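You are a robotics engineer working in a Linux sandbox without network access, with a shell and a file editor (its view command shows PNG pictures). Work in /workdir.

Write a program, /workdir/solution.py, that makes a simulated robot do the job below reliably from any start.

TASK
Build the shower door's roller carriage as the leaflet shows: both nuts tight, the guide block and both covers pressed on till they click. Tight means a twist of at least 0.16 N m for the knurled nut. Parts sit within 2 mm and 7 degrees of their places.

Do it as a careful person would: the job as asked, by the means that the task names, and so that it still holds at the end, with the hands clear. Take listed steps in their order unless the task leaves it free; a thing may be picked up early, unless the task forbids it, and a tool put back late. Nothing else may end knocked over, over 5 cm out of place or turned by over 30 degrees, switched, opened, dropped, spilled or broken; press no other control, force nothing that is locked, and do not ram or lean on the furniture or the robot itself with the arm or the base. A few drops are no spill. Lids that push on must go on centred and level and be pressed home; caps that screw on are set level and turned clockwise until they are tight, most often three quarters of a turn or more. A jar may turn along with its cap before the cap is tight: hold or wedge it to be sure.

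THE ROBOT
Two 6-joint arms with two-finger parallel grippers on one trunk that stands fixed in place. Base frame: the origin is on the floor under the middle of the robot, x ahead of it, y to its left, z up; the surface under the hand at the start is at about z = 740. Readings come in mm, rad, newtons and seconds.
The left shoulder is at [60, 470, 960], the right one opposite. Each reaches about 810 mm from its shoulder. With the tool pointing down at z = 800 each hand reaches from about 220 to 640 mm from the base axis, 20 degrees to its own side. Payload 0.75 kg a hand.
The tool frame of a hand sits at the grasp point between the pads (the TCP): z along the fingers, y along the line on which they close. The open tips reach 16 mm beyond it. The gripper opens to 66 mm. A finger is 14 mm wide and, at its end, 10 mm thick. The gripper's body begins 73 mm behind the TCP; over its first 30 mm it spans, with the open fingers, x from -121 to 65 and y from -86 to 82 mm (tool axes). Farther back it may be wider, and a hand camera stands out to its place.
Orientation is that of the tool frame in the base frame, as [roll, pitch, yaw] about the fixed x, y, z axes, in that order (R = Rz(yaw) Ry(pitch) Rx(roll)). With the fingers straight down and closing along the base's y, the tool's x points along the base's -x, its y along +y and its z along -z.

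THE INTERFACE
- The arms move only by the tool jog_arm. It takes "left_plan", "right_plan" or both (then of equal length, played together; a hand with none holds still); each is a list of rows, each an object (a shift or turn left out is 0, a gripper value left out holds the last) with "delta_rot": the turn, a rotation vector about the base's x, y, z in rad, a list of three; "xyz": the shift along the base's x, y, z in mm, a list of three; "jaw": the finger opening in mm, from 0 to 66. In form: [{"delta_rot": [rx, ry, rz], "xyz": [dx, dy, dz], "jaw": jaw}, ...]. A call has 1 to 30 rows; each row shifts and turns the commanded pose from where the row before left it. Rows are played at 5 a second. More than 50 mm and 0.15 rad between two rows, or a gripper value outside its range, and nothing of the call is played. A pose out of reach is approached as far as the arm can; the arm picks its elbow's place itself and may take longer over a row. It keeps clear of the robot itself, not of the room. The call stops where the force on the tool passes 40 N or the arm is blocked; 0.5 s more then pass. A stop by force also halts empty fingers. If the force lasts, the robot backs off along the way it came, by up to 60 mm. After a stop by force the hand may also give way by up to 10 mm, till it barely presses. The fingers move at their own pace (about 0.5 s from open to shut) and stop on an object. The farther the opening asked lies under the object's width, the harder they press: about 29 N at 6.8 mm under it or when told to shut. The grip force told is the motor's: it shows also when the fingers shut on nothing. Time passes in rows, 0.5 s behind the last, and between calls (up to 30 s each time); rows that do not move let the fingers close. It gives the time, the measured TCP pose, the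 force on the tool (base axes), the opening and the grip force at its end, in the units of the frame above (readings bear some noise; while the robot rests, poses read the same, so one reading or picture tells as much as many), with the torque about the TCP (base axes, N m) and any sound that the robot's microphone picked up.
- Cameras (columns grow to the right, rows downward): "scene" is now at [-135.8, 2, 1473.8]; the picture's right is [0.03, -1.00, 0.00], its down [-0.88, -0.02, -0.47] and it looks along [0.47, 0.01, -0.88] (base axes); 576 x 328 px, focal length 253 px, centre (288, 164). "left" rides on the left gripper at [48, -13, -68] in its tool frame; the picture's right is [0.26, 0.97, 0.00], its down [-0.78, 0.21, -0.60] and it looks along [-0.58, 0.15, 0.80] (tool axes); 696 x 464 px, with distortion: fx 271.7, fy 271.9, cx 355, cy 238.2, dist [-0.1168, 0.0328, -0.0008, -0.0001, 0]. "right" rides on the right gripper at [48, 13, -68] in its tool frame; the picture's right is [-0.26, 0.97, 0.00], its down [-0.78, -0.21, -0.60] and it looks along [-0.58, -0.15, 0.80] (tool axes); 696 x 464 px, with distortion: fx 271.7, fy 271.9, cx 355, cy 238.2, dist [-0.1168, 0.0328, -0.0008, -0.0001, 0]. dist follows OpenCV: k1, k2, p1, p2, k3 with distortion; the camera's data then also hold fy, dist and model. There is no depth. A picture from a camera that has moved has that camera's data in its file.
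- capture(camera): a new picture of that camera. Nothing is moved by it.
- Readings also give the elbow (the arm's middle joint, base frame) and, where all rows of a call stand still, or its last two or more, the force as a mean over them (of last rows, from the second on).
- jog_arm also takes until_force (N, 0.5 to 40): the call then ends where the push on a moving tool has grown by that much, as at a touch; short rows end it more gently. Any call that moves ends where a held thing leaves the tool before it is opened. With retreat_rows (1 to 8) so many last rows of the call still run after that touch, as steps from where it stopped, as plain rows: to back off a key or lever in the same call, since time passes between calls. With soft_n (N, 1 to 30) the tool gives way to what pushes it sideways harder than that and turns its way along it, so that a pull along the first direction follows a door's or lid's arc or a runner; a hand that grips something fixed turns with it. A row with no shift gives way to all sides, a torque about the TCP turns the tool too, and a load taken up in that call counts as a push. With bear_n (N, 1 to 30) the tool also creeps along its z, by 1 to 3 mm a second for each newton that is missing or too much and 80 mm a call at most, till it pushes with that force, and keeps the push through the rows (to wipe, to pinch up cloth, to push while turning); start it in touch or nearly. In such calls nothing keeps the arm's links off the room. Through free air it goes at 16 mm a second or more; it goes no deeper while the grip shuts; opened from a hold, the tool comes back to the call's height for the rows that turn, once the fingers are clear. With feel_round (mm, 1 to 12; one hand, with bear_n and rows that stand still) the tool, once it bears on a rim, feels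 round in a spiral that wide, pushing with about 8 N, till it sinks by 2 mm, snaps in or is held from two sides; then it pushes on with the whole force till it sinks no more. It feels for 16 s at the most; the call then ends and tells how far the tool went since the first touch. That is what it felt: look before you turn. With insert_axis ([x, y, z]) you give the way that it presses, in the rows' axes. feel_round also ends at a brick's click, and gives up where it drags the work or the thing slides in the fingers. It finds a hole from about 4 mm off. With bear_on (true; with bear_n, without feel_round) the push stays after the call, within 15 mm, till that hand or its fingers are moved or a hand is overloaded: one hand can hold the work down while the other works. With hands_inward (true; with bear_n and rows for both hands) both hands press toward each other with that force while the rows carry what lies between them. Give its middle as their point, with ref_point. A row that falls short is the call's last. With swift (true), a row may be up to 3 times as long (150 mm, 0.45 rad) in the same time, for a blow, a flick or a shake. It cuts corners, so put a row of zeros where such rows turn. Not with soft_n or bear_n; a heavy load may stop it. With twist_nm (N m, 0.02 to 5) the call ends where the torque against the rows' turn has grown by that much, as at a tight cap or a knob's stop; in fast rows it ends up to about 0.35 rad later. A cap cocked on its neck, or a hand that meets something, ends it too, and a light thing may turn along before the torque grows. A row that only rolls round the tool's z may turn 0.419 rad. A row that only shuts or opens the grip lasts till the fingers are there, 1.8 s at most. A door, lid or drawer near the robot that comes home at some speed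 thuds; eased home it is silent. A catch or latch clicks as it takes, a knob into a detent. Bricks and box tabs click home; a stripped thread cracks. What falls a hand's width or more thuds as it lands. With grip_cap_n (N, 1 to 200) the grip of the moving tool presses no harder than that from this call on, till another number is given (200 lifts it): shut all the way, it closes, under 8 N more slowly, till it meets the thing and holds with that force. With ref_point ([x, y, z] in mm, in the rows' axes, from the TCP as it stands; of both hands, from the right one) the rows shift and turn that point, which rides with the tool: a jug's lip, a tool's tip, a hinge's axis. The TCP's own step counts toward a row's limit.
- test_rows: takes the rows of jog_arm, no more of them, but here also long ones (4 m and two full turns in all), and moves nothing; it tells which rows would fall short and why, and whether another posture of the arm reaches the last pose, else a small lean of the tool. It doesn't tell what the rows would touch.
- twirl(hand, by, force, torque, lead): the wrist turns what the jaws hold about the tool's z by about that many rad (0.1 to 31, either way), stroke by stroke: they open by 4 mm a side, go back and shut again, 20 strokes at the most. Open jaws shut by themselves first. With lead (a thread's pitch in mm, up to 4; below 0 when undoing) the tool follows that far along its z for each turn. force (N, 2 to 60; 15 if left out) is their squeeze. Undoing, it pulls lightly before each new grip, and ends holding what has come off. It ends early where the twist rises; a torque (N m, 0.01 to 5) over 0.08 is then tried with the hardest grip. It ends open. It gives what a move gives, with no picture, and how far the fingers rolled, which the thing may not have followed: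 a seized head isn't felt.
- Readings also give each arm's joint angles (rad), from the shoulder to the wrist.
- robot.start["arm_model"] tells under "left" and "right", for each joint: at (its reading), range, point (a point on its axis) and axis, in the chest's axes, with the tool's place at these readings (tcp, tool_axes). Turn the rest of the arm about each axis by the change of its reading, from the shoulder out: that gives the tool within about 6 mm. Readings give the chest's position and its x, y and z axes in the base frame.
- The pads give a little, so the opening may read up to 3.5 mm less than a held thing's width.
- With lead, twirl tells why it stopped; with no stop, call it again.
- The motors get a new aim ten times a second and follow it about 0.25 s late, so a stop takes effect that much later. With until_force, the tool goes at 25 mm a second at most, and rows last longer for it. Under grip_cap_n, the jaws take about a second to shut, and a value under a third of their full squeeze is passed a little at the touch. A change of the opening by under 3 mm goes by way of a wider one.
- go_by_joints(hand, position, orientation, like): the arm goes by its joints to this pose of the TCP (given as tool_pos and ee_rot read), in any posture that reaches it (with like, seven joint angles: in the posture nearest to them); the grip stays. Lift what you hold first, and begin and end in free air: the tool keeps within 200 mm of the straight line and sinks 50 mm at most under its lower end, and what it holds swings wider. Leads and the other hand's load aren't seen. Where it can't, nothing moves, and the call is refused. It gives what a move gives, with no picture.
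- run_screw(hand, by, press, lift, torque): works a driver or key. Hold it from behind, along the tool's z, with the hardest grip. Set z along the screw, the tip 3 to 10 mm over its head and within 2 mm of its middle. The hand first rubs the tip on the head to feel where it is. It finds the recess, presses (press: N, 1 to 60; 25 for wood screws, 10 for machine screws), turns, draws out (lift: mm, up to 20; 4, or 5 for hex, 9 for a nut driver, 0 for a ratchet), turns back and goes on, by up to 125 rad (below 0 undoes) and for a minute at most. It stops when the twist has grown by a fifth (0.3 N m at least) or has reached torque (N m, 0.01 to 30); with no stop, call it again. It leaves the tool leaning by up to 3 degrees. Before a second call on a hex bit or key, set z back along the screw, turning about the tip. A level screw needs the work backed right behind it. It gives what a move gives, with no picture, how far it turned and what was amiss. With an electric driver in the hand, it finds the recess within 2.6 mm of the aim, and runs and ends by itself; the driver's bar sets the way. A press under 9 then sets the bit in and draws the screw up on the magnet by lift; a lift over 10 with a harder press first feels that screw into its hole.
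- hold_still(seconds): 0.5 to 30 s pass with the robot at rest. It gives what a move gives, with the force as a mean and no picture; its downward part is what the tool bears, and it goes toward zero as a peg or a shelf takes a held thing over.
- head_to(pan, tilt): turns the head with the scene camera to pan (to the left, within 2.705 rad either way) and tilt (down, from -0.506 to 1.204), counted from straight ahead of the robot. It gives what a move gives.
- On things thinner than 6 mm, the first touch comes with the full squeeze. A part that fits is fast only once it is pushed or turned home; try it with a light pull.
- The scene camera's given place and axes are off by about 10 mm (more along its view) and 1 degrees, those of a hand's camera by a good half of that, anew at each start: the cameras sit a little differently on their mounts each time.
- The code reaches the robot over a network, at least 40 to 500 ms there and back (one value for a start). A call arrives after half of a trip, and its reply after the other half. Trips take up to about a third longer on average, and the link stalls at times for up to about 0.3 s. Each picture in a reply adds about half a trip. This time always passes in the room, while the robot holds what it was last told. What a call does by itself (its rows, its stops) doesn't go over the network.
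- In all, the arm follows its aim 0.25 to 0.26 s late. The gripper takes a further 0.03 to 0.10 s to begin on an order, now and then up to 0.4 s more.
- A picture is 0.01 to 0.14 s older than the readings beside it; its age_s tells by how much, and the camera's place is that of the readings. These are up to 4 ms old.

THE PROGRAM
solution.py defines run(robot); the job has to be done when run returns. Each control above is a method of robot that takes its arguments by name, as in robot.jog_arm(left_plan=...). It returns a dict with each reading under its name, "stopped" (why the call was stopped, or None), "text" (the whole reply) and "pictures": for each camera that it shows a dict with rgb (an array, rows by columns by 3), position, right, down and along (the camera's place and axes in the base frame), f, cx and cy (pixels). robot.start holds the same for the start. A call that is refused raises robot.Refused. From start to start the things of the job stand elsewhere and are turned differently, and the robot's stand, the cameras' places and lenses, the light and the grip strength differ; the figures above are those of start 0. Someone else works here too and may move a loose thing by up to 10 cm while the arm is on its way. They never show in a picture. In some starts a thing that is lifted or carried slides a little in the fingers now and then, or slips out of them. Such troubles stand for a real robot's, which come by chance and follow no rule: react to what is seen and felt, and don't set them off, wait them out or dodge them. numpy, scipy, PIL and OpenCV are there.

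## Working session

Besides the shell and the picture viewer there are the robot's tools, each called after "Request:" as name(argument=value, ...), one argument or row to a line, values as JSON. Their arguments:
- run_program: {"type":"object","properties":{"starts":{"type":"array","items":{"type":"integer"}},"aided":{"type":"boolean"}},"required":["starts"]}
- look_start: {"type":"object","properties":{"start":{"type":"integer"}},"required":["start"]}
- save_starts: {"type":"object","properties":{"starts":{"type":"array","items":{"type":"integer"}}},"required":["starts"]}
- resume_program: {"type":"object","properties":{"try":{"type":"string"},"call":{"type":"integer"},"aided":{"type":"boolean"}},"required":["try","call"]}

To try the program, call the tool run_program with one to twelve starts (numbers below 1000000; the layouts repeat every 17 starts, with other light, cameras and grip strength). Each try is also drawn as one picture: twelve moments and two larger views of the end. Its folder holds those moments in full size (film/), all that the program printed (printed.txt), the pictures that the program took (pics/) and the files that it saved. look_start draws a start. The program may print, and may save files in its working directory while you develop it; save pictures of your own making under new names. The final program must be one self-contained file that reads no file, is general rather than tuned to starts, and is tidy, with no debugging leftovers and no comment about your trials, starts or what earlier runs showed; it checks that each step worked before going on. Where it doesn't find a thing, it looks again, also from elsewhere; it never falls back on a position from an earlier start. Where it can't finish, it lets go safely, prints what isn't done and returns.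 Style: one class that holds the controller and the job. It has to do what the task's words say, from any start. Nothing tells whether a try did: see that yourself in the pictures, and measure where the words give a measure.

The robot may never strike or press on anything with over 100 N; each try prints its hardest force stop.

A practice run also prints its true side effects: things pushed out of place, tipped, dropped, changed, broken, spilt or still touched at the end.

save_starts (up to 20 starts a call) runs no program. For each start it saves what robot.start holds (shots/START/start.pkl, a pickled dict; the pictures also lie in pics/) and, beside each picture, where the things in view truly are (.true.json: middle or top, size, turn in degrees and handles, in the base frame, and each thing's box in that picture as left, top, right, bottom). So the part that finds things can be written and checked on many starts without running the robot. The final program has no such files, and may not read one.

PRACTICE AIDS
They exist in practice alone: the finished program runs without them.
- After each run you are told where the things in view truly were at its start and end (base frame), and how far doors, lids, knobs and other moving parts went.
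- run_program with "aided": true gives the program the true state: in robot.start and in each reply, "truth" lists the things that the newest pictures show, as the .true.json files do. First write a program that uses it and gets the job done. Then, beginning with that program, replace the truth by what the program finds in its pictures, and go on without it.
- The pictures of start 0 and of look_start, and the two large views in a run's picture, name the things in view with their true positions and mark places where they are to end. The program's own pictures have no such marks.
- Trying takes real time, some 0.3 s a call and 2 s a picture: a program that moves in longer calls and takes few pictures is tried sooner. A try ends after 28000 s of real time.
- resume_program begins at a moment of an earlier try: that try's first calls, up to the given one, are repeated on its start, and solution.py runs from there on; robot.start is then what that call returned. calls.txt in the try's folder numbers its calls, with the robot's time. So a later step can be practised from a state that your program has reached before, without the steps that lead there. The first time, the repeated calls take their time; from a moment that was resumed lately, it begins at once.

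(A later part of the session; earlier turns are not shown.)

```bash
cd /workdir/dev; sed -n 800,1140p p3_job.py; cat mk.py full.py dbgc.py
```

```text
        """Sets the held part down on the table, unless the spot turns out to be taken."""
        arm, part = put.arm, put.part
        if not self.carry(arm, raised(part.pose, 40.0), put.yaw):
            return
        self.note_parts(self.look(arm))
        if self.room(part.pose[None, :3, 3], part)[0] < 8.0:
            return
        self.follow(arm, [self.carrying(arm, raised(part.pose, 6.0), put.yaw)], pace=12.0)
        self.follow(arm, [self.carrying(arm, raised(part.pose, -2.5), put.yaw)], pace=4.0, free=False)
        if self.holds(arm):
            part.pose, part.evidence = level(self.tool(arm) @ arm.held.pose), 1.0
            self.loose.append(part)
            self.let_go(arm, part.kind)

    def turn_over(self, plan):
        """Takes the held part as having the posture that it gets when the hand leans the other way."""
        held, old, new = plan.put.arm.held, PARTS[plan.grasp.part.kind], PARTS[plan.put.part.kind]
        axes = pointing_down(np.pi * (plan.grasp.lean > 0.0), plan.put.lean).T
        middle = pose_of(apply(held.pose, old.height / 2 * UP), axes)
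        drop = (new.height * np.cos(plan.lack) + old.height * np.sin(plan.lack)) / 2
        held.kind, held.pose = plan.put.part.kind, middle @ pose_of(-drop * UP)

    def empty_hand(self, arm, lean=0.0):
        """Sets down what the hand still holds, or notes where it lost it."""
        for _ in range(3):
            if self.holds(arm):
                part = SimpleNamespace(kind=arm.held.kind, place=None, pose=level(pose_of(self.tip(arm))))
                put = self.plan_put_down(arm, part, lean, self.arms)
                if put:
                    self.put_down(put)
        if arm.held:
            self.note_loss(arm.held.kind, level(pose_of(self.tip(arm))))
            self.let_go(arm, arm.held.kind)

    def note_loss(self, kind, spot):
        self.last_seen = spot
        self.dropped.add(upright_kind(kind))

    # ------------------------------------------------------------ moving the plate

    def overreach(self, plate):
        """By how much the farthest post on a plate at this pose is too far from the nearer arm."""
        posts = apply(plate, [(*place, 0.0) for place in AXLES + (PEG,)])[:, :2]
        out = [np.linalg.norm(posts - SHOULDER[hand][:2], axis=1) for hand in HANDS]
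        return np.min(out, axis=0).max() - (REACH - 9.0)

    def plan_slide(self):
        """The least move of the plate over free table that brings it within reach, or None."""
        parts = self.found()
        middles = np.array([part.pose[:3, 3] for part in parts]).reshape(-1, 3)
        radii = np.array([extent(part.kind) for part in parts])
        steps = np.arange(-100.0, 101.0, 5.0)
        moves = grid(steps, steps, [0.0], [0.0], [0.0], np.arange(-3, 4) * 0.08).reshape(-1, 6)
        for move in sorted(moves, key=lambda move: np.linalg.norm(move * (1, 1, 0, 0, 0, 120))):
            goal = nudged(self.plate.pose, move)
            if self.overreach(goal) < -12.0 and all(
                    np.all(self.off_plate(middles, nudged(self.plate.pose, share * move)) - radii > 18.0 * share)
                    for share in (1.0, 0.67, 0.33)):
                return goal
        return None

    def bring_plate_near(self):
        """Slides the plate a little if a post on it is beyond the reach of both arms."""
        for _ in range(3):
            if self.overreach(self.plate.pose) < 0.0:
                return
            goal, grasps = self.plan_slide(), []
            for place in ((x, 0.0) for x in (-72.0, -26.0, 0.0, 26.0, 72.0)):
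                part = SimpleNamespace(kind="plate", place=place, pose=self.on_plate(place, 0.0))
                for arm, lean in product(self.arms, LEANS[:6]):
                    grasps.append(self.best_grasp(arm, part, lean))
                    if grasps[-1]:
                        grasps[-1].score -= 8.0 * lean + 0.03 * abs(place[0])
            grasp = best(grasps)
            if goal is None or grasp is None:
                return
            if self.take(grasp):
                self.drag(grasp.arm, goal @ np.linalg.inv(self.plate.pose))
            if self.spot_plate(self.view_of(grasp.arm, self.plate.pose, 0.0, 0.0, 200.0)) is None:
                self.recover_plate(grasp.arm)

    def drag(self, arm, move):
        """Moves the gripped plate over the table by this much and lets it go."""
        start = self.tool(arm)
        step = difference(raised(move @ start, 1.0), start)
        count = int(np.linalg.norm(step[:3]) / 8.0) + 1
        for share in np.minimum(np.arange(1, count + 4) / count, 1.0):
            miss = self.joints(arm, nudged(start, share * step)) - arm.q
            command = self.commanded(arm)
            if self.play(arm, [command + miss * part for part in (0.33, 0.67, 1.0)], rest=2):
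                break
        moved = self.tool(arm) @ np.linalg.inv(start)
        self.plate.pose = level(moved @ self.plate.pose)
        self.let_go(arm, "plate", AXLE_TOP + 14.0)

    # ------------------------------------------------------------ fitting

    def lookout(self, kind, place, yaw):
        """Where a held part leaves its place on the plate in the camera's view."""
        ahead = rot_z(yaw)[:, 0] * (14.0 + 0.9 * PARTS[kind].radius)
        return nudged(self.on_plate(place, AXLE_TOP + 22.0), ahead)

    def find_place(self, arm, place, yaw):
        """Looks past the held part at the plate; gives the pose of the place under it, or None."""
        if not self.carry(arm, self.lookout(arm.held.kind, place, yaw), yaw):
            return None
        known = self.plate.pose
        seen = self.spot_plate(self.look(arm, measure=True))
        if seen is None:
            self.recover_plate(arm)
            return None
        target = seen @ pose_of((*place, 0.0))
        return level(target, target[2, 3]) if distance(known, seen) < 15.0 else None

    def wiggle(self, arm):
        angle = PARTS[arm.held.kind].wiggle
        if angle:
            self.roll(arm, [angle, -angle, 0.0], 0.14)

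    def enter(self, arm, mouth, pecks):
        """Pecks at the top of a post until the held part slips onto it; tells whether it did.

        Each miss makes the spots around it less likely, and the next peck goes to the likeliest.
        """
        steps = np.arange(-5.0, 5.01, 0.25)
        spots = grid(steps, steps, [0.0])[:, :, 0]
        odds = (1 + ((spots @ self.tool(arm)[:3, :2] / (1.2, 0.9)) ** 2).sum(-1) / 4) ** -3.0
        for _ in range(pecks):
            aim = mouth + spots[np.unravel_index(cv2.GaussianBlur(odds, (0, 0), 3.0).argmax(), odds.shape)]
            for _ in range(3):
                off = self.tip(arm) - aim
                if off[2] > 2.0 and np.hypot(*off[:2]) < 0.9:
                    break
                self.ease(arm, [np.r_[self.tip(arm)[:2], aim[2] + 3.5], aim + 4.0 * UP])
            self.ease(arm, [aim + 3.0 * UP, aim + UP, aim - 0.5 * UP], force=4.0)
            off = self.tip(arm) - mouth
            if off[2] > -4.0 and self.holds(arm):
                self.wiggle(arm)
            if self.tip(arm)[2] < mouth[2] - 4.0 or self.clicked or not self.holds(arm):
                return self.holds(arm)
            away = np.linalg.norm(spots[..., :2] - off[:2], axis=-1)
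            odds *= 1.0 - 0.85 / (1.0 + np.exp((away - 1.2) / 0.3))
        return False

    def lower(self, arm, target, yaw, foot):
        """Slides the held part down its post to about this height; tells whether it got there."""
        stalls = 0
        while self.holds(arm) and stalls < 5:
            height = self.tip(arm)[2] - target[2, 3]
            if height < foot + 4.0:
                return True
            self.press(arm, self.carrying(arm, raised(target, max(height - 9.0, foot)), yaw), 2.0 + stalls)
            if self.tip(arm)[2] - target[2, 3] > height - 2.0 and self.holds(arm):
                stalls += 1
                self.wiggle(arm)
        return False

    def push_home(self, arm, target, yaw):
        """Pushes the held part onto its seat, harder and harder if it has to click."""
        kind = arm.held.kind
        seated = self.carrying(arm, raised(target, PARTS[kind].seat), yaw)
        for force in (4.0, 6.0, 8.0, 10.0, 13.0) if kind in SNAPPING else (2.0, 4.0):
            self.press(arm, seated, force)
            height = self.tip(arm)[2] - target[2, 3]
            if self.clicked if kind in SNAPPING else height < PARTS[kind].seat + 1.0:
                return True
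            if not self.holds(arm):
                return False
            self.wiggle(arm)
        return self.clicked if kind in SNAPPING else height < PARTS[kind].seat + 3.0

    def tighten(self, arm):
        """Turns the nut on in small steps; tells whether it resists as a tight one does.

        The twist rises and falls as the pads slip over the knurls, so its peaks count.
        """
        twists = []
        while len(twists) < 7 and sum(twist > TWIST_FIRM for twist in twists) < 2:
            self.roll(arm, [0.1], 0.05)
            twists.append(arm.twist)
        return sum(twist > TWIST_TIGHT for twist in twists) >= 2

    def stroke(self, arm, nut):
        """Turns the held nut as far as the wrist goes; tells whether it came tight.

        Near its seat the twist is read at short intervals.
        """
        while arm.q[5] < STROKE[1] - 0.1 and self.holds(arm):
            free_run = (nut.foot - PARTS["nut"].seat - 1.2) * 2 * np.pi / PITCH
            angle, start = min(STROKE[1] - arm.q[5], 2.6, max(free_run, 0.35)), arm.q[5]
            self.roll(arm, [angle], 0.3 if angle > 0.5 else 0.12)
            if arm.twist > TWIST_RUNNING and self.tighten(arm):
                return True
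            nut.foot = max(nut.foot - (arm.q[5] - start) * PITCH / (2 * np.pi), PARTS["nut"].seat)
        return False

    def grip_anew(self, arm, nut):
        """Lets the nut go, rolls the hand back and grips it upright and on the wrist's axis."""
        drift = self.tip(arm) - self.on_plate(nut.place, 0.0)[:3, 3]
        self.plate.pose = level(nudged(self.plate.pose, drift))
        self.let_go(arm, "nut", rise=0.0)
        self.roll(arm, np.linspace(0.0, STROKE[0] - self.commanded(arm)[5], 4)[1:], 0.4)
        seen = self.spot_plate(self.look(arm), nut.place)
        post = (self.plate.pose if seen is None else seen) @ pose_of((*nut.place, 0.0))
        nut.pose = level(post, post[2, 3] + nut.foot)
        axes = pointing_down(heading(self.tool(arm)[:, 1]) - np.pi / 2)
        tool = pose_of(post[:3, 3] + (STROKE_TIPS + TIP) * UP, axes)
        if np.linalg.norm(self.tool(arm)[:2, 2]) > 0.022:
            self.follow(arm, [tool], pace=2.0)
        return self.shut_on(arm, nut, tool)

    def screw(self, arm, nut):
        """Runs the held nut down its thread; tells whether two grips in a row found it tight.

        The hand presses down meanwhile, so that the plate does not turn along.
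        """
        tight = False
        for _ in range(16):
            if not self.grip_anew(arm, nut):
                return False
            self.press(arm, self.tool(arm), 1.5 if nut.foot > PARTS["nut"].seat + 2.0 else 2.5)
            if tight and self.tighten(arm):
                return True
            tight = self.stroke(arm, nut)
        return False

    def finish(self, arm, part, target, yaw):
        """Brings a held part that is on its post home, lets it go and checks it."""
        kind, shape = part.kind, PARTS[part.kind]
        if kind == "nut":
            self.lower(arm, target, yaw, part.foot)
            part.home = self.holds(arm) and self.screw(arm, part)
        else:
            self.lower(arm, target, yaw, shape.seat + 2.0 * (kind in SNAPPING))
            part.home = self.holds(arm) and self.push_home(arm, target, yaw)
        self.let_go(arm, kind, TABLE + AXLE_TOP + 50.0 - self.tool(arm)[2, 3])
        part.home &= self.clicked or kind not in SNAPPING
        self.inspect(arm, part)

    def inspect(self, arm, part):
        """Looks, if need be from several sides, whether a part is on its post and low enough."""
        post, seat, feet = pose_of((*part.place, 0.0)), PARTS[part.kind].seat, []
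        for yaw in (None, 0.0, 1.2, -1.2):
            view = self.look(arm) if yaw is None else self.view_of(arm, self.plate.pose @ post, yaw, 0.0, 170.0)
            plate = self.spot_plate(view, part.place if part.kind == "nut" else None)
            if plate is None and yaw is not None:
                self.recover_plate(arm)
            foot = None if plate is None else height_on_post(view, part.kind, plate @ post)
            feet += [] if foot is None else [foot]
            if feet and (feet[-1] < seat + 4.0 or len(feet) == 2):
                break
        if not feet:
            self.fitted = [other for other in self.fitted if other is not part]
            self.note_loss(part.kind, self.plate.pose @ post)
        elif min(feet) > seat + 4.0:
            part.foot, part.home = min(feet), False
        elif part.home:
            part.foot = seat

    def rework(self, part):
        """Grips a part that is on its post but not home, and brings it home."""
        part.pose = self.on_plate(part.place, part.foot)
        grasp = best(self.best_grasp(arm, part) for arm in self.arms)
        if grasp is None:
            raise Unfinished(f"no hand gets at a {part.kind} that is not home")
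        if self.take(grasp):
            self.clicked = False
            self.finish(grasp.arm, part, level(part.pose), grasp.yaw)
        else:
            self.inspect(grasp.arm, part)

    def install(self, put):
        """Fits the held part at its place on the plate."""
        arm, kind, place = put.arm, put.part.kind, put.part.place
        for _ in range(3):
            target = self.find_place(arm, place, put.yaw)
            if target is None:
                return
            self.clicked = False
            heights = AXLE_TOP + 12.0, PARTS[kind].mouth + 6.0
            self.follow(arm, [self.carrying(arm, raised(target, height), put.yaw) for height in heights], pace=10.0)
            if not self.holds(arm):
                return
            self.look(arm, measure=True)
            if self.enter(arm, target[:3, 3] + PARTS[kind].mouth * UP, 12) or not self.holds(arm):
                foot = THREAD_TOP if kind == "nut" else PARTS[kind].seat
                self.fitted.append(SimpleNamespace(kind=kind, place=place, foot=foot, home=False))
                self.finish(arm, self.fitted[-1], target, put.yaw)
                return

    # ------------------------------------------------------------ the job

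    def advance(self, kind):
        """Makes one move towards having the parts of this kind fitted."""
        self.bring_plate_near()
        for part in self.fitted:
            if not part.home:
                self.rework(part)
                return
        self.search_parts(kind, len(self.open_places(kind)))
        toppled_parts = self.found(postures(kind)[1:])
        plan = self.plan_righting(toppled_parts[0]) if toppled_parts else self.plan_step(kind)
        if self.pick(plan.grasp):
            if plan.put.part.kind != plan.grasp.part.kind:
                self.turn_over(plan)
            (self.install if plan.put.part.place else self.put_down)(plan.put)
        self.empty_hand(plan.put.arm, plan.put.lean)

    def build(self):
        self.survey()
        for kind in STEPS:
            self.search_parts(kind, len(places_for(kind)))
        for kind in STEPS:
            for _ in range(24):
                if self.open_places(kind):
                    self.advance(kind)
            if self.open_places(kind):
                raise Unfinished(f"a {kind} could not be fitted")

    def run(self):
        try:
            self.build()
        except (Unfinished, self.robot.Refused) as trouble:
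            left = [f"{len(self.open_places(kind))} x {kind}" for kind in STEPS if self.open_places(kind)]
            print(f"Stopped: {trouble}. Not fitted: {', '.join(left)}.")
        else:
            print("The carriage is built.")
        for arm in self.arms:
            self.empty_hand(arm)
            self.park(arm)


def run(robot):
    CarriageBuilder(robot).run()
import sys,base64,re
src=''.join(open('/workdir/dev/'+f).read() for f in('p1_geom.py','p2_vision.py','p3_job.py'))
if len(sys.argv)>1:
    src+=open('/workdir/dev/dbg.py').read()
    st='None'
    if len(sys.argv)>2: st=repr((int(re.findall(r'state_(\d+)',sys.argv[2])[0]),base64.b64encode(open(sys.argv[2],'rb').read()).decode()))
    src+='\nSTATE='+st+'\n'+open('/workdir/dev/dbgc.py').read()+open('/workdir/dev/'+sys.argv[1]).read()
compile(src,'s','exec'); open('/workdir/solution.py','w').write(src); print(len(src.splitlines()),'lines')
def main(b):
    b.run()
class Dbg(CarriageBuilder):
    def say(s,*a): print(f'[{s.robot.n}]',*a)
    def survey(s):
        if s.plate is None: super().survey(); s.say('survey t',s.reply['clock'],'plate',s.plate.pose[:2,3],'%.1f'%np.degrees(heading(s.plate.pose[:,0])),'votes %.2f'%s.plate.votes,'leaflet',s.leaflet[:2,3],'%.0f'%np.degrees(heading(s.leaflet[:,0])),[(p.kind,*p.pose[:2,3].astype(int).tolist(),round(float(p.evidence),1)) for p in s.loose])
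    def advance(s,kind):
        checkpoint(s,f'==== {kind} t={s.reply["clock"]}'); super().advance(kind)
    def plan_step(s,kind):
        p=super().plan_step(kind); g,u=p.grasp,p.put
        s.say('plan',kind,g.arm.hand,g.part.pose[:2,3],'yaw %.2f lean %.2f gap %.1f'%(wrap(g.yaw-s.outward(g.arm,g.part.pose)),g.lean,g.gap),'->',u.part.place or u.part.pose[:2,3],'yaw %.2f gap %.1f'%(wrap(u.yaw-s.outward(u.arm,u.part.pose)),u.gap)); return p
    def plan_righting(s,part):
        p=super().plan_righting(part); g,u=p.grasp,p.put
        s.say('RIGHT',part.kind,'->',u.part.kind,g.arm.hand,g.part.pose[:3,3],'yaw %.2f lean %.2f gap %.1f'%(wrap(g.yaw-s.outward(g.arm,g.part.pose)),g.lean,g.gap),u.part.pose[:2,3],'yaw %.2f lean %.2f gap %.1f'%(wrap(u.yaw-s.outward(u.arm,u.part.pose)),u.lean,u.gap)); return p
    def identify(s,spot,kind):
        global fit_postures
        orig=fit_postures; Q=[]; W=[]
        def spy(views,*a):
            W[:]=views
            for f in orig(views,*a): Q.append(f); yield f
        fit_postures=spy; s.robot.tag='identify|%.1f|%.1f|%.1f'%tuple(spot[:3,3])
        try: super().identify(spot,kind)
        finally: fit_postures=orig; s.robot.tag=''
        top=sorted((best(f for f in Q if f.kind==k) for k in {f.kind for f in Q}),key=lambda f:-f.score)[:4]
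        T=sorted(s.robot.truth or [],key=lambda t:np.linalg.norm(np.array(t['centre'][:2])-spot[:2,3]))[:1]
        s.say('IDENTIFY',spot[:3,3],' | '.join('%s m%.2f s%.0f'%(f.kind,f.match,f.score) for f in top),top[0].pose[:2,3],'%.0f'%np.degrees(heading(top[0].pose[:,0])),'truth',[(t['name'],t['centre'],t['tilt']) for t in T])
        for i,v in enumerate(W): overlay(v,[(whole_outline(top[0].kind),top[0].pose,(0,0,255))],f'v{s.robot.n}_id{i}')
    def spot_part(s,view,part,reach):
        old=part.pose; ok=super().spot_part(view,part,reach)
        if part.kind=='plate': return ok
        f=fit_part(view,part.kind,old,reach,.03)
        s.say('spot',part.kind,ok,'m%.2f s%.2f'%(f.match,f.seen),(f.pose-old)[:2,3],'in tool',(np.linalg.inv(s.tool(view.arm,view.q))@part.pose)[:3,3])
        overlay(view,[(part_outline(part.kind),f.pose,(0,0,255))],f'v{s.robot.n}_spot'); return ok
    def measure_held(s,view):
        old=view.arm.held.pose; f=super().measure_held(view); h=view.arm.held
        s.say('held',h.kind,'m%.2f'%f.match,h.pose[:3,3],difference(f.pose,old)*[1,1,1,57,57,57],'w',view.arm.opening)
        overlay(view,[(part_outline(h.kind),s.tool(view.arm,view.q)@h.pose,(0,0,255))],f'v{s.robot.n}_held'); return f
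    def fit_plate(s,view,guess,rough=False):
        f=super().fit_plate(view,guess,rough); s.fits=getattr(s,'fits',[])[-2:]+[None if f is None else 'm%.2f s%.2f'%(f.match,f.seen)]; return f
    def spot_plate(s,view,axle=None):
        old=s.plate.pose; s.fits=[]; p=super().spot_plate(view,axle)
        s.say('plate',s.fits,None if p is None else difference(p,old)*[1,1,1,57,57,57])
        overlay(view,[(s.plate_outline(),old if p is None else p,(0,0,255))],f'v{s.robot.n}_plate'); return p
    def settle(s,arm,point,*a):
        n=s.robot.n; e0=s.tip(arm)-point; super().settle(arm,point,*a)
        if s.robot.n>n: s.say('settle',s.robot.n-n,e0,'->',s.tip(arm)-point)
    def shut_on(s,arm,part,tool):
        ok=super().shut_on(arm,part,tool); s.say('shut',ok,arm.held.pose[:3,3],'tilt %.1f'%np.degrees(np.linalg.norm(s.tool(arm)[:2,2])),'w',arm.opening,'g',s.reply[arm.hand+'_grip_force']); return ok
    def rel(s,kind,place):
        P=[t for t in s.robot.truth or [] if 'plate' in t['name']]; t=near_truth(s,kind,s.on_plate(place,0))
        if not P or not t: return ''
        T=pose_of((*P[0]['centre'][:2],740),rot_z(np.radians(P[0]['yaw'])))
        return 'true %s foot %.0f tilt %s plate %s %s'%(np.array(t['centre'][:2])-apply(T,(*place,0))[:2],t['foot_top_z'][0]-740,t['tilt'],P[0]['centre'][:2],P[0]['yaw'])
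    def install(s,put): s.place=put.part.place; super().install(put)
    def ease(s,arm,points,force=0.):
        super().ease(arm,points,force)
        if force: s.say('  peck off',s.tip(arm)-s.mouth,'Fz',s.reply[arm.hand+'_contact_force'][2],s.rel(arm.held.kind,s.place))
    def wiggle(s,arm):
        super().wiggle(arm); s.say('  wiggle off',s.tip(arm)-s.mouth)
    def enter(s,arm,mouth,*a):
        s.mouth=mouth; n=s.robot.n; ok=super().enter(arm,mouth,*a); s.say('enter',arm.held.kind,ok,s.robot.n-n); return ok
    def press(s,arm,tool,force):
        super().press(arm,tool,force); s.say('  press',force,'at',s.tip(arm)-s.mouth+PARTS[arm.held.kind].mouth*UP,'Fz',s.reply[arm.hand+'_contact_force'][2],'w',arm.opening,s.rel(arm.held.kind,s.place))
    def roll(s,arm,angles,pace):
        super().roll(arm,angles,pace); s.tw=getattr(s,'tw',[])+[arm.twist]*(len(angles)==1)
    def tighten(s,arm):
        n=len(s.tw); ok=super().tighten(arm); s.say('  tighten',ok,s.tw[n:],'nut rel',s.nutrel()); return ok
    def nutrel(s):
        P=[t for t in s.robot.truth or [] if 'plate' in t['name']]; t=near_truth(s,'nut',s.on_plate(s.place,0))
        return (t['yaw']-P[0]['yaw'])%360 if P and t else None
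    def stroke(s,arm,nut):
        s.tw=[]; ok=super().stroke(arm,nut); s.say('stroke',ok,'foot %.1f'%nut.foot,s.tw,s.tip(arm)-s.mouth+56*UP,'tilt %.1f tips %.1f'%(np.degrees(np.linalg.norm(s.tool(arm)[:2,2])),s.tool(arm)[2,3]-756),s.rel('nut',nut.place)); return ok
    def inspect(s,arm,part):
        home=part.home; n=s.robot.n; super().inspect(arm,part); s.say('INSPECT',part.kind,home,'->',part.home,'foot %.1f'%part.foot,'there' if any(p is part for p in s.fitted) else 'GONE','calls',s.robot.n-n,s.rel(part.kind,part.place))
    def rework(s,part):
        s.say('REWORK',part.kind,part.foot); s.place=part.place; s.mouth=s.on_plate(part.place,PARTS[part.kind].mouth)[:3,3]; super().rework(part)
    def empty_hand(s,arm,*a):
        if arm.held and not s.holds(arm):
            k=arm.held.kind; s.say('LOST',k,'at',s.tip(arm),'w',arm.opening)
        super().empty_hand(arm,*a)
    def drag(s,arm,move):
        a=s.plate.pose; super().drag(arm,move); s.say('drag want',difference(move@a,a),'got',difference(s.plate.pose,a))
    def note_parts(s,view):
        n=len(s.loose); r=super().note_parts(view)
        if s.front is not None and len(s.loose)>n: s.say('new parts',[(p.kind,p.pose[:2,3],round(float(p.evidence),2)) for p in s.loose[n:]])
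        return r
    def strays(s,view,kind):
        for spot in super().strays(view,kind): s.say('stray',kind,spot[:3,3]); yield spot
```

```bash
cd /workdir/dev; cat dbg.py; cat e12.py; cat ed.py; cat off.py
```

```text
# ================================================================ DEBUG WRAPPER
import pickle, time, base64, traceback, copy
np.set_printoptions(precision=2, suppress=True, linewidth=200)


class Spy:
    def __init__(s, robot):
        s.r = robot; s.start = robot.start; s.Refused = robot.Refused; s.log = []; s.n = 0; s.truth = robot.start.get('truth'); s.tag = ''
    def __getattr__(s, name):
        def call(**k):
            o = getattr(s.r, name)(**k); s.n += 1
            if o.get('truth'): s.truth = o['truth']
            d = {a: b for a, b in o.items() if a != 'pictures'}; d.update(n=s.n, call=name, args=k, tag=s.tag); s.log.append(d)
            if o.get('stopped'): print(f'[{s.n}] STOPPED', o['stopped'])
            for l in o['text'].splitlines():
                if 'sound' in l.lower() or 'heard' in l.lower() or 'short' in l.lower(): print(f'[{s.n}]', l[:200])
            return o
        return call


def overlay(v, items, name, zoom=2):
    im = cv2.resize(np.clip(v.image[..., ::-1], 0, 255).astype(np.uint8), None, fx=zoom, fy=zoom, interpolation=cv2.INTER_CUBIC)
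    for outline, pose, col in items:
        P = apply(pose, outline(apply(np.linalg.inv(pose), v.pose[:3, 3]))[:, :3])
        if len(P):
            for u in project(v, P)[shows(v, P)]: cv2.circle(im, tuple(np.round((u + .5) * zoom - .5).astype(int)), 1, col, -1)
    cv2.imwrite(name + '.jpg', im, [1, 88])


def checkpoint(b, label=''):
    d = {k: v for k, v in vars(b).items() if k != 'robot'}; d['reply'] = {k: v for k, v in b.reply.items() if k != 'pictures'}
    pickle.dump(d, open(f'state_{b.robot.n}.pkl', 'wb')); print(f'[{b.robot.n}] checkpoint {label}')


def near_truth(b, kind, pose):
    T = [t for t in (b.robot.truth or []) if upright_kind(kind) in t['name'].split()]
    return min(T, key=lambda t: np.linalg.norm(np.array(t['centre'][:2]) - pose[:2, 3])) if T else None


_print = print
LOUD = ('survey', 'DROP', 'RECOVERED', 'FAILED', 'LOST', 'STOPPED', 'Stopped', 'built', 'REWORK', 'GONE', 'calls ', 'pop')
def print(*a):
    # QUIET: all goes to detail.txt, only the main events to the reply
    t = ' '.join(map(str, a))
    with open('detail.txt', 'a') as f: f.write(t + '\n')
    if any(w in t for w in LOUD) and ('INSPECT' not in t or 'GONE' in t): _print(t[:150])


def run(robot):
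    spy = Spy(robot)
    if STATE:
        b = Dbg.__new__(Dbg); vars(b).update(pickle.loads(base64.b64decode(STATE[1]))); spy.n = STATE[0]; b.robot = spy; vars(b).setdefault('dropped', set()); vars(b).setdefault('leaflet', pose_of((2000, 0, 740)))
    else: b = Dbg(spy)
    t = time.process_time()
    try:
        main(b)
    except Exception:
        traceback.print_exc(file=__import__('sys').stdout)
    print('calls', spy.n, 'cpu %.0f' % (time.process_time() - t))
    pickle.dump(spy.log, open('log.pkl', 'wb'))
def drop(b,kind,rng):
    parts=b.found([kind]); part=parts[rng.integers(len(parts))]
    g=best(g for arm in b.arms for lean in LEANS[:7] for g in [b.best_grasp(arm,part,lean)] if g and not setattr(g,'score',g.score-12*lean))
    if not b.pick(g): b.empty_hand(g.arm); return False
    arm=g.arm; t=b.tool(arm)
    for _ in range(30):
        step=np.r_[rng.uniform(-40,40,2),rng.uniform(30,50),0,0,0]; a=rng.uniform(0,6.3); step[3:5]=rng.uniform(.5,1.0)*np.array([np.cos(a),np.sin(a)])
        p=nudged(t,step)
        if b.reaches(arm,p) and b.clearance(apply(p,hand_points(OPEN)),b.obstacles())>15 and apply(p,BODY)[:,2].min()>TABLE+40: break
    else: p=raised(t,40)
    b.follow(arm,[raised(t,40),p]); b.say('DROP',kind,b.tip(arm)); b.set_jaw(arm,OPEN); b.set_jaw(arm,5.); b.follow(arm,[b.within_reach(arm,raised(t,60))])
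    b.empty_hand(arm); return True
def main(b):
    b.survey()
    for kind in STEPS: b.search_parts(kind,len(places_for(kind)))
    rng=np.random.default_rng(int(b.plate.pose[0,3]*1000))
    for kind in STEPS[::-1]:
        if not drop(b,kind,rng): continue
        checkpoint(b,'dropped '+kind); n=b.robot.n
        try:
            for _ in range(8):
                b.search_parts(kind,len(places_for(kind)))
                T=b.found(postures(kind)[1:])
                if not T: b.say('RECOVERED',kind,b.robot.n-n,[(p.pose[:3,3],(near_truth(b,kind,p.pose) or {}).get('tilt')) for p in b.found([kind])]); break
                plan=b.plan_righting(T[0])
                if b.pick(plan.grasp):
                    if plan.put.part.kind!=plan.grasp.part.kind: b.turn_over(plan)
                    b.put_down(plan.put)
                b.empty_hand(plan.put.arm,plan.put.lean)
            else: b.say('FAILED',kind)
        except Unfinished as e: b.say('FAILED',e)
def sub(f,a,b,cnt=1):
    s=open(f).read(); assert s.count(a)>=1,(f,a); assert cnt!=1 or s.count(a)==1,(f,a,s.count(a)); open(f,'w').write(s.replace(a,b))
def block(f,start,end,new):
    s=open(f).read(); i=s.index(start); j=s.index(end,i); open(f,'w').write(s[:i]+new+s[j:])
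G,V,J,D='p1_geom.py','p2_vision.py','p3_job.py','dbgc.py'
"""offline helpers"""
import sys; sys.path.insert(0,"/workdir/dev")
import pickle,glob,json,sys,time
exec(open('/workdir/dev/p1_geom.py').read()+open('/workdir/dev/p2_vision.py').read())
np.set_printoptions(precision=2,suppress=True,linewidth=220)
import kin, vis
FM=pickle.load(open('/workdir/dev/finger.pkl','rb'))[1]
def oldview(rgb,tool,mount,w):
    img=rgb.astype(np.float32); v=SimpleNamespace(image=img,pose=tool@mount,focal=vis.F,centre=vis.C0,dist=vis.DIST,free=np.pad(np.ones((458,690),np.float32),3))
    for hull in FINGER_HULLS:
        for sd in(-1,1): mask_out(v,apply(tool,finger_points(hull,w,sd)))
    v.wood=wood_colour(v); g=150/v.wood.mean(); v.image*=g; v.wood*=g
    return v
def omount(s,h):
    x=FM[f'{s}{h}']; t,R=vis.nominal(h); return pose_of(t+x[:3],turn(x[3:])@R)
def draw(v,items,zoom=1,tint=True):
    im=np.clip(v.image[...,::-1],0,255).copy()
    if tint: im[v.free<.5]=im[v.free<.5]*.8+[40,0,0]
    im=cv2.resize(im.astype(np.uint8),None,fx=zoom,fy=zoom,interpolation=cv2.INTER_CUBIC if zoom>1 else cv2.INTER_AREA)
    for outline,pose,col in items:
        P=apply(pose,outline(apply(np.linalg.inv(pose),v.pose[:3,3]))[:,:3])
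        for u in project(v,P)[shows(v,P)]: cv2.circle(im,tuple(np.round((u+.5)*zoom-.5).astype(int)),1 if zoom>1.5 else 0,col,-1)
    return im
def sheet(ims,n,f='/tmp/a.png'):
    ims=list(ims); ims+=[ims[0]*0]*(-len(ims)%n); cv2.imwrite(f,np.vstack([np.hstack(ims[i:i+n]) for i in range(0,len(ims),n)]))
exec(open('/workdir/dev/p3_job.py').read())
def rd(d,h): return pose_of(d[h+'_tool_pos'],kin.rpy(d[h+'_ee_rot']))
def gaps(run,s):
    log=pickle.load(open(f'/workdir/runs/{run}/log.pkl','rb')); st=pickle.load(open(f'/workdir/shots/{s}/start.pkl','rb'))
    cmd={h:rd(st,h) for h in HANDS}; out=[]
    for d in log:
        if d['call']!='jog_arm': continue
        for h in HANDS:
            if h+'_plan' in d['args']:
                U=[inverse(h,cmd[h])]
                for r in d['args'][h+'_plan']: cmd[h]=nudged(cmd[h],np.r_[r.get('xyz',[0,0,0]),r.get('delta_rot',[0,0,0])]); U.append(inverse(h,cmd[h]))
                out.append(SimpleNamespace(h=h,n=d['n'],U=np.array(U),q=inverse(h,rd(d,h)),d=d))
    return out
def loadb(run,n=None):
    f=sorted(glob.glob(f'/workdir/runs/{run}/state_*.pkl'),key=lambda f:int(f.split('_')[-1][:-4]))[0] if n is None else f'/workdir/runs/{run}/state_{n}.pkl'
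    b=CarriageBuilder.__new__(CarriageBuilder); vars(b).update(pickle.load(open(f,'rb'))); return b
def caps(run):
    log=pickle.load(open(f'/workdir/runs/{run}/log.pkl','rb')); fs=[f for f in sorted(glob.glob(f'/workdir/runs/{run}/pics/*.png'),key=lambda f:int(f.split('/')[-1].split('_')[0])) if not f.split('/')[-1].startswith('000')]
    out={}; last=None; C=[d for d in log if d['call']=='capture']; fs=fs[len(fs)-len(C):]
    for d in log:
        if d['call']=='capture': out[d['n']]=SimpleNamespace(file=fs[len(out)],hand=d['args']['camera'],read=last,tag=d['tag'],truth=d.get('truth'))
        elif 'left_width' in d: last=d
    return out
def loadview(b,c):
    j=json.load(open(c.file[:-4]+'.json')); j['rgb']=cv2.imread(c.file)[...,::-1]; j['dist']=np.array(j['dist'])
    b.robot=SimpleNamespace(capture=lambda camera:{'pictures':{camera:j}}); arm=b.arms[HANDS.index(c.hand)]
    arm.opening=c.read[c.hand+'_width']; arm.q=inverse(c.hand,rd(c.read,c.hand)); return b.look(arm)
def crop(v,items,centre,half,size=330):
    u=project(v,centre); s=half*272/np.linalg.norm(v.pose[:3,3]-centre); z=size/(2*s)
    M=np.array([[z,0,size/2-z*u[0]],[0,z,size/2-z*u[1]]]); im=cv2.warpAffine(np.clip(v.image[...,::-1],0,255).astype(np.uint8),M,(size,size),flags=cv2.INTER_CUBIC)
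    for outline,pose,col in items:
        P=apply(pose,outline(apply(np.linalg.inv(pose),v.pose[:3,3]))[:,:3])
        for p in project(v,P)[shows(v,P)]: cv2.circle(im,tuple(np.round(M@np.r_[p,1]).astype(int)),1,col,-1)
    return im
def loadsv(run):
    b=CarriageBuilder.__new__(CarriageBuilder); vars(b).update(pickle.load(open(f'/tmp/sv_{run}.pkl','rb')))
    for v in b.V[0]+b.V[1]: v.image=np.float32(v.image); v.free=np.float32(v.free)
    return b
```

```bash
cd /workdir/runs; ls 026_start21 | head -20; grep -nE "IDENTIFY|RIGHT|stray|STOPPED|False|DROP|drop|RECOV|plan" 026_start21/detail.txt | cut -c1-330 | head -80
```

```text
calls.txt
detail.txt
film
film.png
log.pkl
pics
printed.txt
solution.py
state_136.pkl
state_166.pkl
state_194.pkl
state_226.pkl
state_67.pkl
v101_spot.jpg
v104_spot.jpg
v119_id0.jpg
v119_id1.jpg
v119_id2.jpg
v122_spot.jpg
v124_spot.jpg
5:[61] DROP cover [437.6  102.53 806.07]
7:[67] checkpoint dropped cover
8:[74] IDENTIFY [ 268.05 -225.19  740.  ] cover m0.69 s58 | nut m0.45 s11 | block m0.44 s9 | ring m0.44 s8 [ 268.55 -224.69] 0 truth [('axle cover', [274.0, -225.0, 750.0], 0)]
10:[77] stray cover [516.31  70.71 740.  ]
11:[83] IDENTIFY [516.31  70.71 740.  ] upturned cover m0.93 s81 | nut m0.62 s48 | cover m0.54 s27 | block m0.49 s20 [523.56  64.1 ] -0 truth [('axle cover', [528.0, 66.0, 750.0], 180)]
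12:[83] RIGHT upturned cover -> lying cover right [523.56  64.1  740.  ] yaw 0.26 lean 0.72 gap 16.0 [354. -84.] yaw -1.57 lean -0.66 gap 13.5
17:[99] RIGHT lying cover -> cover right [354.49 -83.42 740.  ] yaw -1.57 lean 0.72 gap 5.1 [ 342. -132.] yaw -2.09 lean -0.66 gap 10.6
22:[119] IDENTIFY [ 343.27 -129.5   740.  ] cover m0.67 s52 | upturned cover m0.52 s18 | nut m0.40 s-1 | block m0.39 s-2 [ 345.14 -133.42] 110 truth [('axle cover', [350.0, -133.0, 750.0], 0)]
23:[119] RECOVERED cover 52 [(array([ 268.55, -224.69,  740.  ]), 0), (array([ 345.14, -133.42,  740.  ]), 0)]
24:[122] spot nut False m0.00 s1.00 [-4.13 -0.23] in tool [ 0.98  0.55 51.76]
28:[130] DROP wheel [367.73  73.52 808.7 ]
30:[136] checkpoint dropped wheel
31:[143] IDENTIFY [ 495.94 -113.05  740.  ] wheel m0.87 s214 | upturned wheel m0.65 s116 | ring m0.28 s-24 | cover m0.24 s-30 [ 496.18 -112.66] 0 truth [('grooved wheel', [501.0, -112.0, 749.0], 0)]
33:[152] IDENTIFY [352.68  92.9  740.  ] wheel m0.81 s187 | upturned wheel m0.63 s109 | ring m0.26 s-28 | cover m0.24 s-32 [353.08  92.97] -0 truth [('grooved wheel', [357.0, 93.0, 749.0], 0)]
34:[152] RECOVERED wheel 16 [(array([ 496.18, -112.66,  740.  ]), 0), (array([353.08,  92.97, 740.  ]), 0)]
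38:[160] DROP bearing [307.12 224.2  815.73]
40:[166] checkpoint dropped bearing
41:[172] IDENTIFY [485.9 112.9 740. ] bearing m0.82 s168 | nut m0.49 s19 | block m0.42 s5 | ring m0.42 s4 [485.28 113.29] -0 truth [('ball bearing', [490.0, 114.0, 747.0], 0)]
43:[180] IDENTIFY [291.82 206.66 740.  ] bearing m0.92 s209 | nut m0.53 s28 | block m0.42 s5 | lying bearing m0.41 s3 [291.7  206.66] -0 truth [('ball bearing', [295.0, 207.0, 747.0], 0)]
44:[180] RECOVERED bearing 14 [(array([485.28, 113.29, 740.  ]), 0), (array([291.7 , 206.66, 740.  ]), 0)]
48:[188] DROP ring [499.98  58.92 806.04]
50:[194] checkpoint dropped ring
51:[201] IDENTIFY [ 425.21 -143.73  740.  ] ring m0.80 s81 | lying ring m0.41 s3 | nut m0.27 s-28 | block m0.24 s-30 [ 425.15 -143.24] -0 truth [('spacer ring', [430.0, -142.0, 745.0], 0)]
53:[210] IDENTIFY [488.34  47.33 740.  ] ring m0.75 s70 | lying ring m0.44 s8 | bearing m0.34 s-23 | nut m0.28 s-26 [489.25  46.78] -0 truth [('spacer ring', [494.0, 48.0, 745.0], 0)]
54:[210] RECOVERED ring 16 [(array([ 425.15, -143.24,  740.  ]), 0), (array([489.25,  46.78, 740.  ]), 0)]
58:[220] DROP block [221.66 -65.13 817.3 ]
60:[226] checkpoint dropped block
61:[228] stray block [166.9  -22.11 740.  ]
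65:[235] IDENTIFY [166.9  -22.11 740.  ] ring m0.09 s-63 | lying block m0.16 s-63 | block m0.09 s-65 | cover m0.05 s-69 [171.52 -13.2 ] -0 truth [('knurled nut', [215.0, 0.0, 747.0], 0)]
66:[235] stray block [166.87 -76.2  740.  ]
70:[245] IDENTIFY [166.87 -76.2  740.  ] lying block m0.07 s-62 | ring m0.06 s-70 | cover m0.04 s-70 | block m0.06 s-77 [178.96 -66.61] -124 truth [('knurled nut', [215.0, 0.0, 747.0], 0)]
71:[252] stray block [171.04 112.7  740.  ]
75:[262] IDENTIFY [171.04 112.7  740.  ] lying block m0.04 s-69 | cover m0.04 s-70 | block m0.03 s-71 | ring m0.01 s-79 [184.7  113.68] 130 truth [('knurled nut', [215.0, 0.0, 747.0], 0)]
76:[262] stray block [ 180.03 -176.13  740.  ]
80:[272] IDENTIFY [ 180.03 -176.13  740.  ] block m0.31 s-23 | lying block m0.32 s-25 | ring m0.19 s-43 | upturned block m0.26 s-43 [ 179.24 -175.9 ] -4 truth [('guide block', [185.0, -176.0, 753.0], 0)]
81:[275] stray block [167.83   5.09 740.  ]
85:[283] STOPPED stopped (left hand): the arm was blocked (hand on the robot's body); the commanded pose is now the measured one
86:[284] IDENTIFY [167.83   5.09 740.  ] lying block m0.14 s-60 | cover m0.07 s-63 | block m0.09 s-65 | ring m0.05 s-71 [182.09  -2.65] -156 truth [('knurled nut', [215.0, 0.0, 747.0], 0)]
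87:[284] stray block [168.26 -74.97 740.  ]
88:[286] stray block [255.79 225.85 740.  ]
89:[292] IDENTIFY [255.79 225.85 740.  ] nut m0.92 s114 | lying block m0.43 s7 | block m0.41 s3 | bearing m0.39 s-3 [253.57 220.88] -0 truth [('knurled nut', [257.0, 221.0, 747.0], 0)]
90:[298] stray block [584.65  -6.25 740.  ]
91:[305] IDENTIFY [584.65  -6.25 740.  ] lying block m0.33 s-18 | block m0.30 s-22 | ring m0.29 s-22 | cover m0.27 s-26 [590.15   2.26] -136 truth [('leaflet', [677.0, 14.0, 873.0], 0)]
92:[308] stray block [591.77  86.27 740.  ]
93:[314] IDENTIFY [591.77  86.27 740.  ] lying block m0.39 s-3 | block m0.37 s-7 | nut m0.35 s-11 | cover m0.35 s-11 [598.92  74.87] 69 truth [('spacer ring', [494.0, 48.0, 745.0], 0)]
98:[328] IDENTIFY [ 178.99 -174.85  740.  ] block m0.32 s-21 | lying block m0.33 s-22 | ring m0.22 s-37 | upturned block m0.24 s-49 [ 178.93 -176.12] -4 truth [('guide block', [185.0, -176.0, 753.0], 0)]
99:[328] RECOVERED block 102 [(array([ 178.99, -174.85,  740.  ]), 0)]
```

```bash
cd /workdir/runs; head -4 026_start21/detail.txt | cut -c1-700; ls 026_start21/*.jpg | tr '\n' ' '; for s in 26 31; do echo; echo == $s; grep -nE "survey|False|stray|STOPPED" 026_start$s/detail.txt | cut -c1-500 | head -30; done; cd 026_start21; python3 -c "
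import cv2,numpy as np
ims=[cv2.resize(cv2.imread(f),None,fx=.5,fy=.5) for f in ['v122_spot.jpg','v272_id0.jpg','v272_id1.jpg','v272_id2.jpg']]
cv2.imwrite('/tmp/a.png',np.vstack([np.hstack(ims[:2]),np.hstack(ims[2:])]))"
```

```text
[53] survey t 98.0 plate [283.88  64.84] -87.7 votes 9.99 leaflet [584.  16.] -2 [('nut', 294, 189, 1.0), ('cover', 426, 136, 1.5), ('bearing', 332, 253, 1.2), ('bearing', 485, 112, 1.6), ('wheel', 387, 35, 1.5), ('ring', 425, -143, 1.6), ('nut', 210, 0, 1.0), ('block', 217, -49, 0.9), ('ring', 474, 12, 0.4), ('cover', 268, -225, 1.1), ('wheel', 495, -113, 1.6)]
[55] spot cover True m0.90 s1.00 [ 0.05 -1.02] in tool [-0.19 -1.71 57.8 ]
[58] spot cover True m0.77 s1.00 [0.14 0.09] in tool [ 3.17  0.66 25.79]
[59] shut True [ 4.55  0.   25.56] tilt 0.2 w 33.9 g 18.1
026_start21/v101_spot.jpg 026_start21/v104_spot.jpg 026_start21/v119_id0.jpg 026_start21/v119_id1.jpg 026_start21/v119_id2.jpg 026_start21/v122_spot.jpg 026_start21/v124_spot.jpg 026_start21/v127_spot.jpg 026_start21/v143_id0.jpg 026_start21/v143_id1.jpg 026_start21/v143_id2.jpg 026_start21/v152_id0.jpg 026_start21/v152_id1.jpg 026_start21/v152_id2.jpg 026_start21/v154_spot.jpg 026_start21/v157_spot.jpg 026_start21/v172_id0.jpg 026_start21/v172_id1.jpg 026_start21/v172_id2.jpg 026_start21/v180_id0.jpg 026_start21/v180_id1.jpg 026_start21/v180_id2.jpg 026_start21/v182_spot.jpg 026_start21/v185_spot.jpg 026_start21/v201_id0.jpg 026_start21/v201_id1.jpg 026_start21/v201_id2.jpg 026_start21/v210_id0.jpg 026_start21/v210_id1.jpg 026_start21/v210_id2.jpg 026_start21/v214_spot.jpg 026_start21/v217_spot.jpg 026_start21/v235_id0.jpg 026_start21/v235_id1.jpg 026_start21/v235_id2.jpg 026_start21/v245_id0.jpg 026_start21/v245_id1.jpg 026_start21/v245_id2.jpg 026_start21/v262_id0.jpg 026_start21/v262_id1.jpg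 026_start21/v262_id2.jpg 026_start21/v272_id0.jpg 026_start21/v272_id1.jpg 026_start21/v272_id2.jpg 026_start21/v284_id0.jpg 026_start21/v284_id1.jpg 026_start21/v284_id2.jpg 026_start21/v292_id0.jpg 026_start21/v292_id1.jpg 026_start21/v292_id2.jpg 026_start21/v305_id0.jpg 026_start21/v305_id1.jpg 026_start21/v305_id2.jpg 026_start21/v314_id0.jpg 026_start21/v314_id1.jpg 026_start21/v314_id2.jpg 026_start21/v328_id0.jpg 026_start21/v328_id1.jpg 026_start21/v328_id2.jpg 026_start21/v55_spot.jpg 026_start21/v58_spot.jpg 026_start21/v74_id0.jpg 026_start21/v74_id1.jpg 026_start21/v74_id2.jpg 026_start21/v83_id0.jpg 026_start21/v83_id1.jpg 026_start21/v83_id2.jpg 026_start21/v86_spot.jpg 026_start21/v90_spot.jpg 
== 26
1:[53] survey t 97.8 plate [364.34 -23.07] 9.4 votes 8.92 leaflet [652. -56.] -2 [('wheel', 299, 97, 1.3), ('ring', 569, 284, 1.1), ('bearing', 350, 179, 1.2), ('ring', 559, 175, 1.3), ('nut', 550, -167, 2.0), ('nut', 649, 188, 0.4), ('cover', 497, 166, 0.9), ('cover', 495, 2, 0.3), ('bearing', 336, -267, 0.8), ('block', 504, -164, 1.4), ('wheel', 355, -138, 1.0)]
2:[55] stray cover [195.76 180.71 740.  ]
6:[63] stray cover [193.72 174.37 740.  ]
7:[67] stray cover [648.75 190.58 740.  ]
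18:[98] stray cover [577.2  107.75 740.  ]
33:[143] spot nut False m0.29 s1.00 [ 2.86 -0.85] in tool [ 5.27 -1.12 59.12]
73:[254] stray block [ 652.77 -162.63  740.  ]
75:[260] stray block [ 653.95 -109.15  740.  ]
78:[269] stray block [488.97 -33.38 740.  ]

== 31
1:[53] survey t 93.2 plate [302.81 -87.22] -170.9 votes 9.46 leaflet [572. -52.] -2 [('ring', 233, 171, 0.9), ('cover', 322, 117, 1.0), ('nut', 398, 243, 1.4), ('bearing', 335, 213, 1.3), ('cover', 500, 71, 1.3), ('bearing', 394, 147, 1.4), ('wheel', 464, -79, 1.6), ('block', 468, -144, 2.2), ('ring', 266, 23, 1.0), ('wheel', 442, -335, 1.3), ('nut', 349, -211, 1.0), ('ring', 320, 133, 0.1)]
24:[117] spot wheel False m0.07 s1.00 [ 2.95 -0.98] in tool [-0.57 -0.83 53.01]
53:[193] stray block [576.4    1.42 740.  ]
55:[203] stray block [577.55 -70.73 740.  ]
58:[211] stray block [ 344.65 -336.73  740.  ]
```

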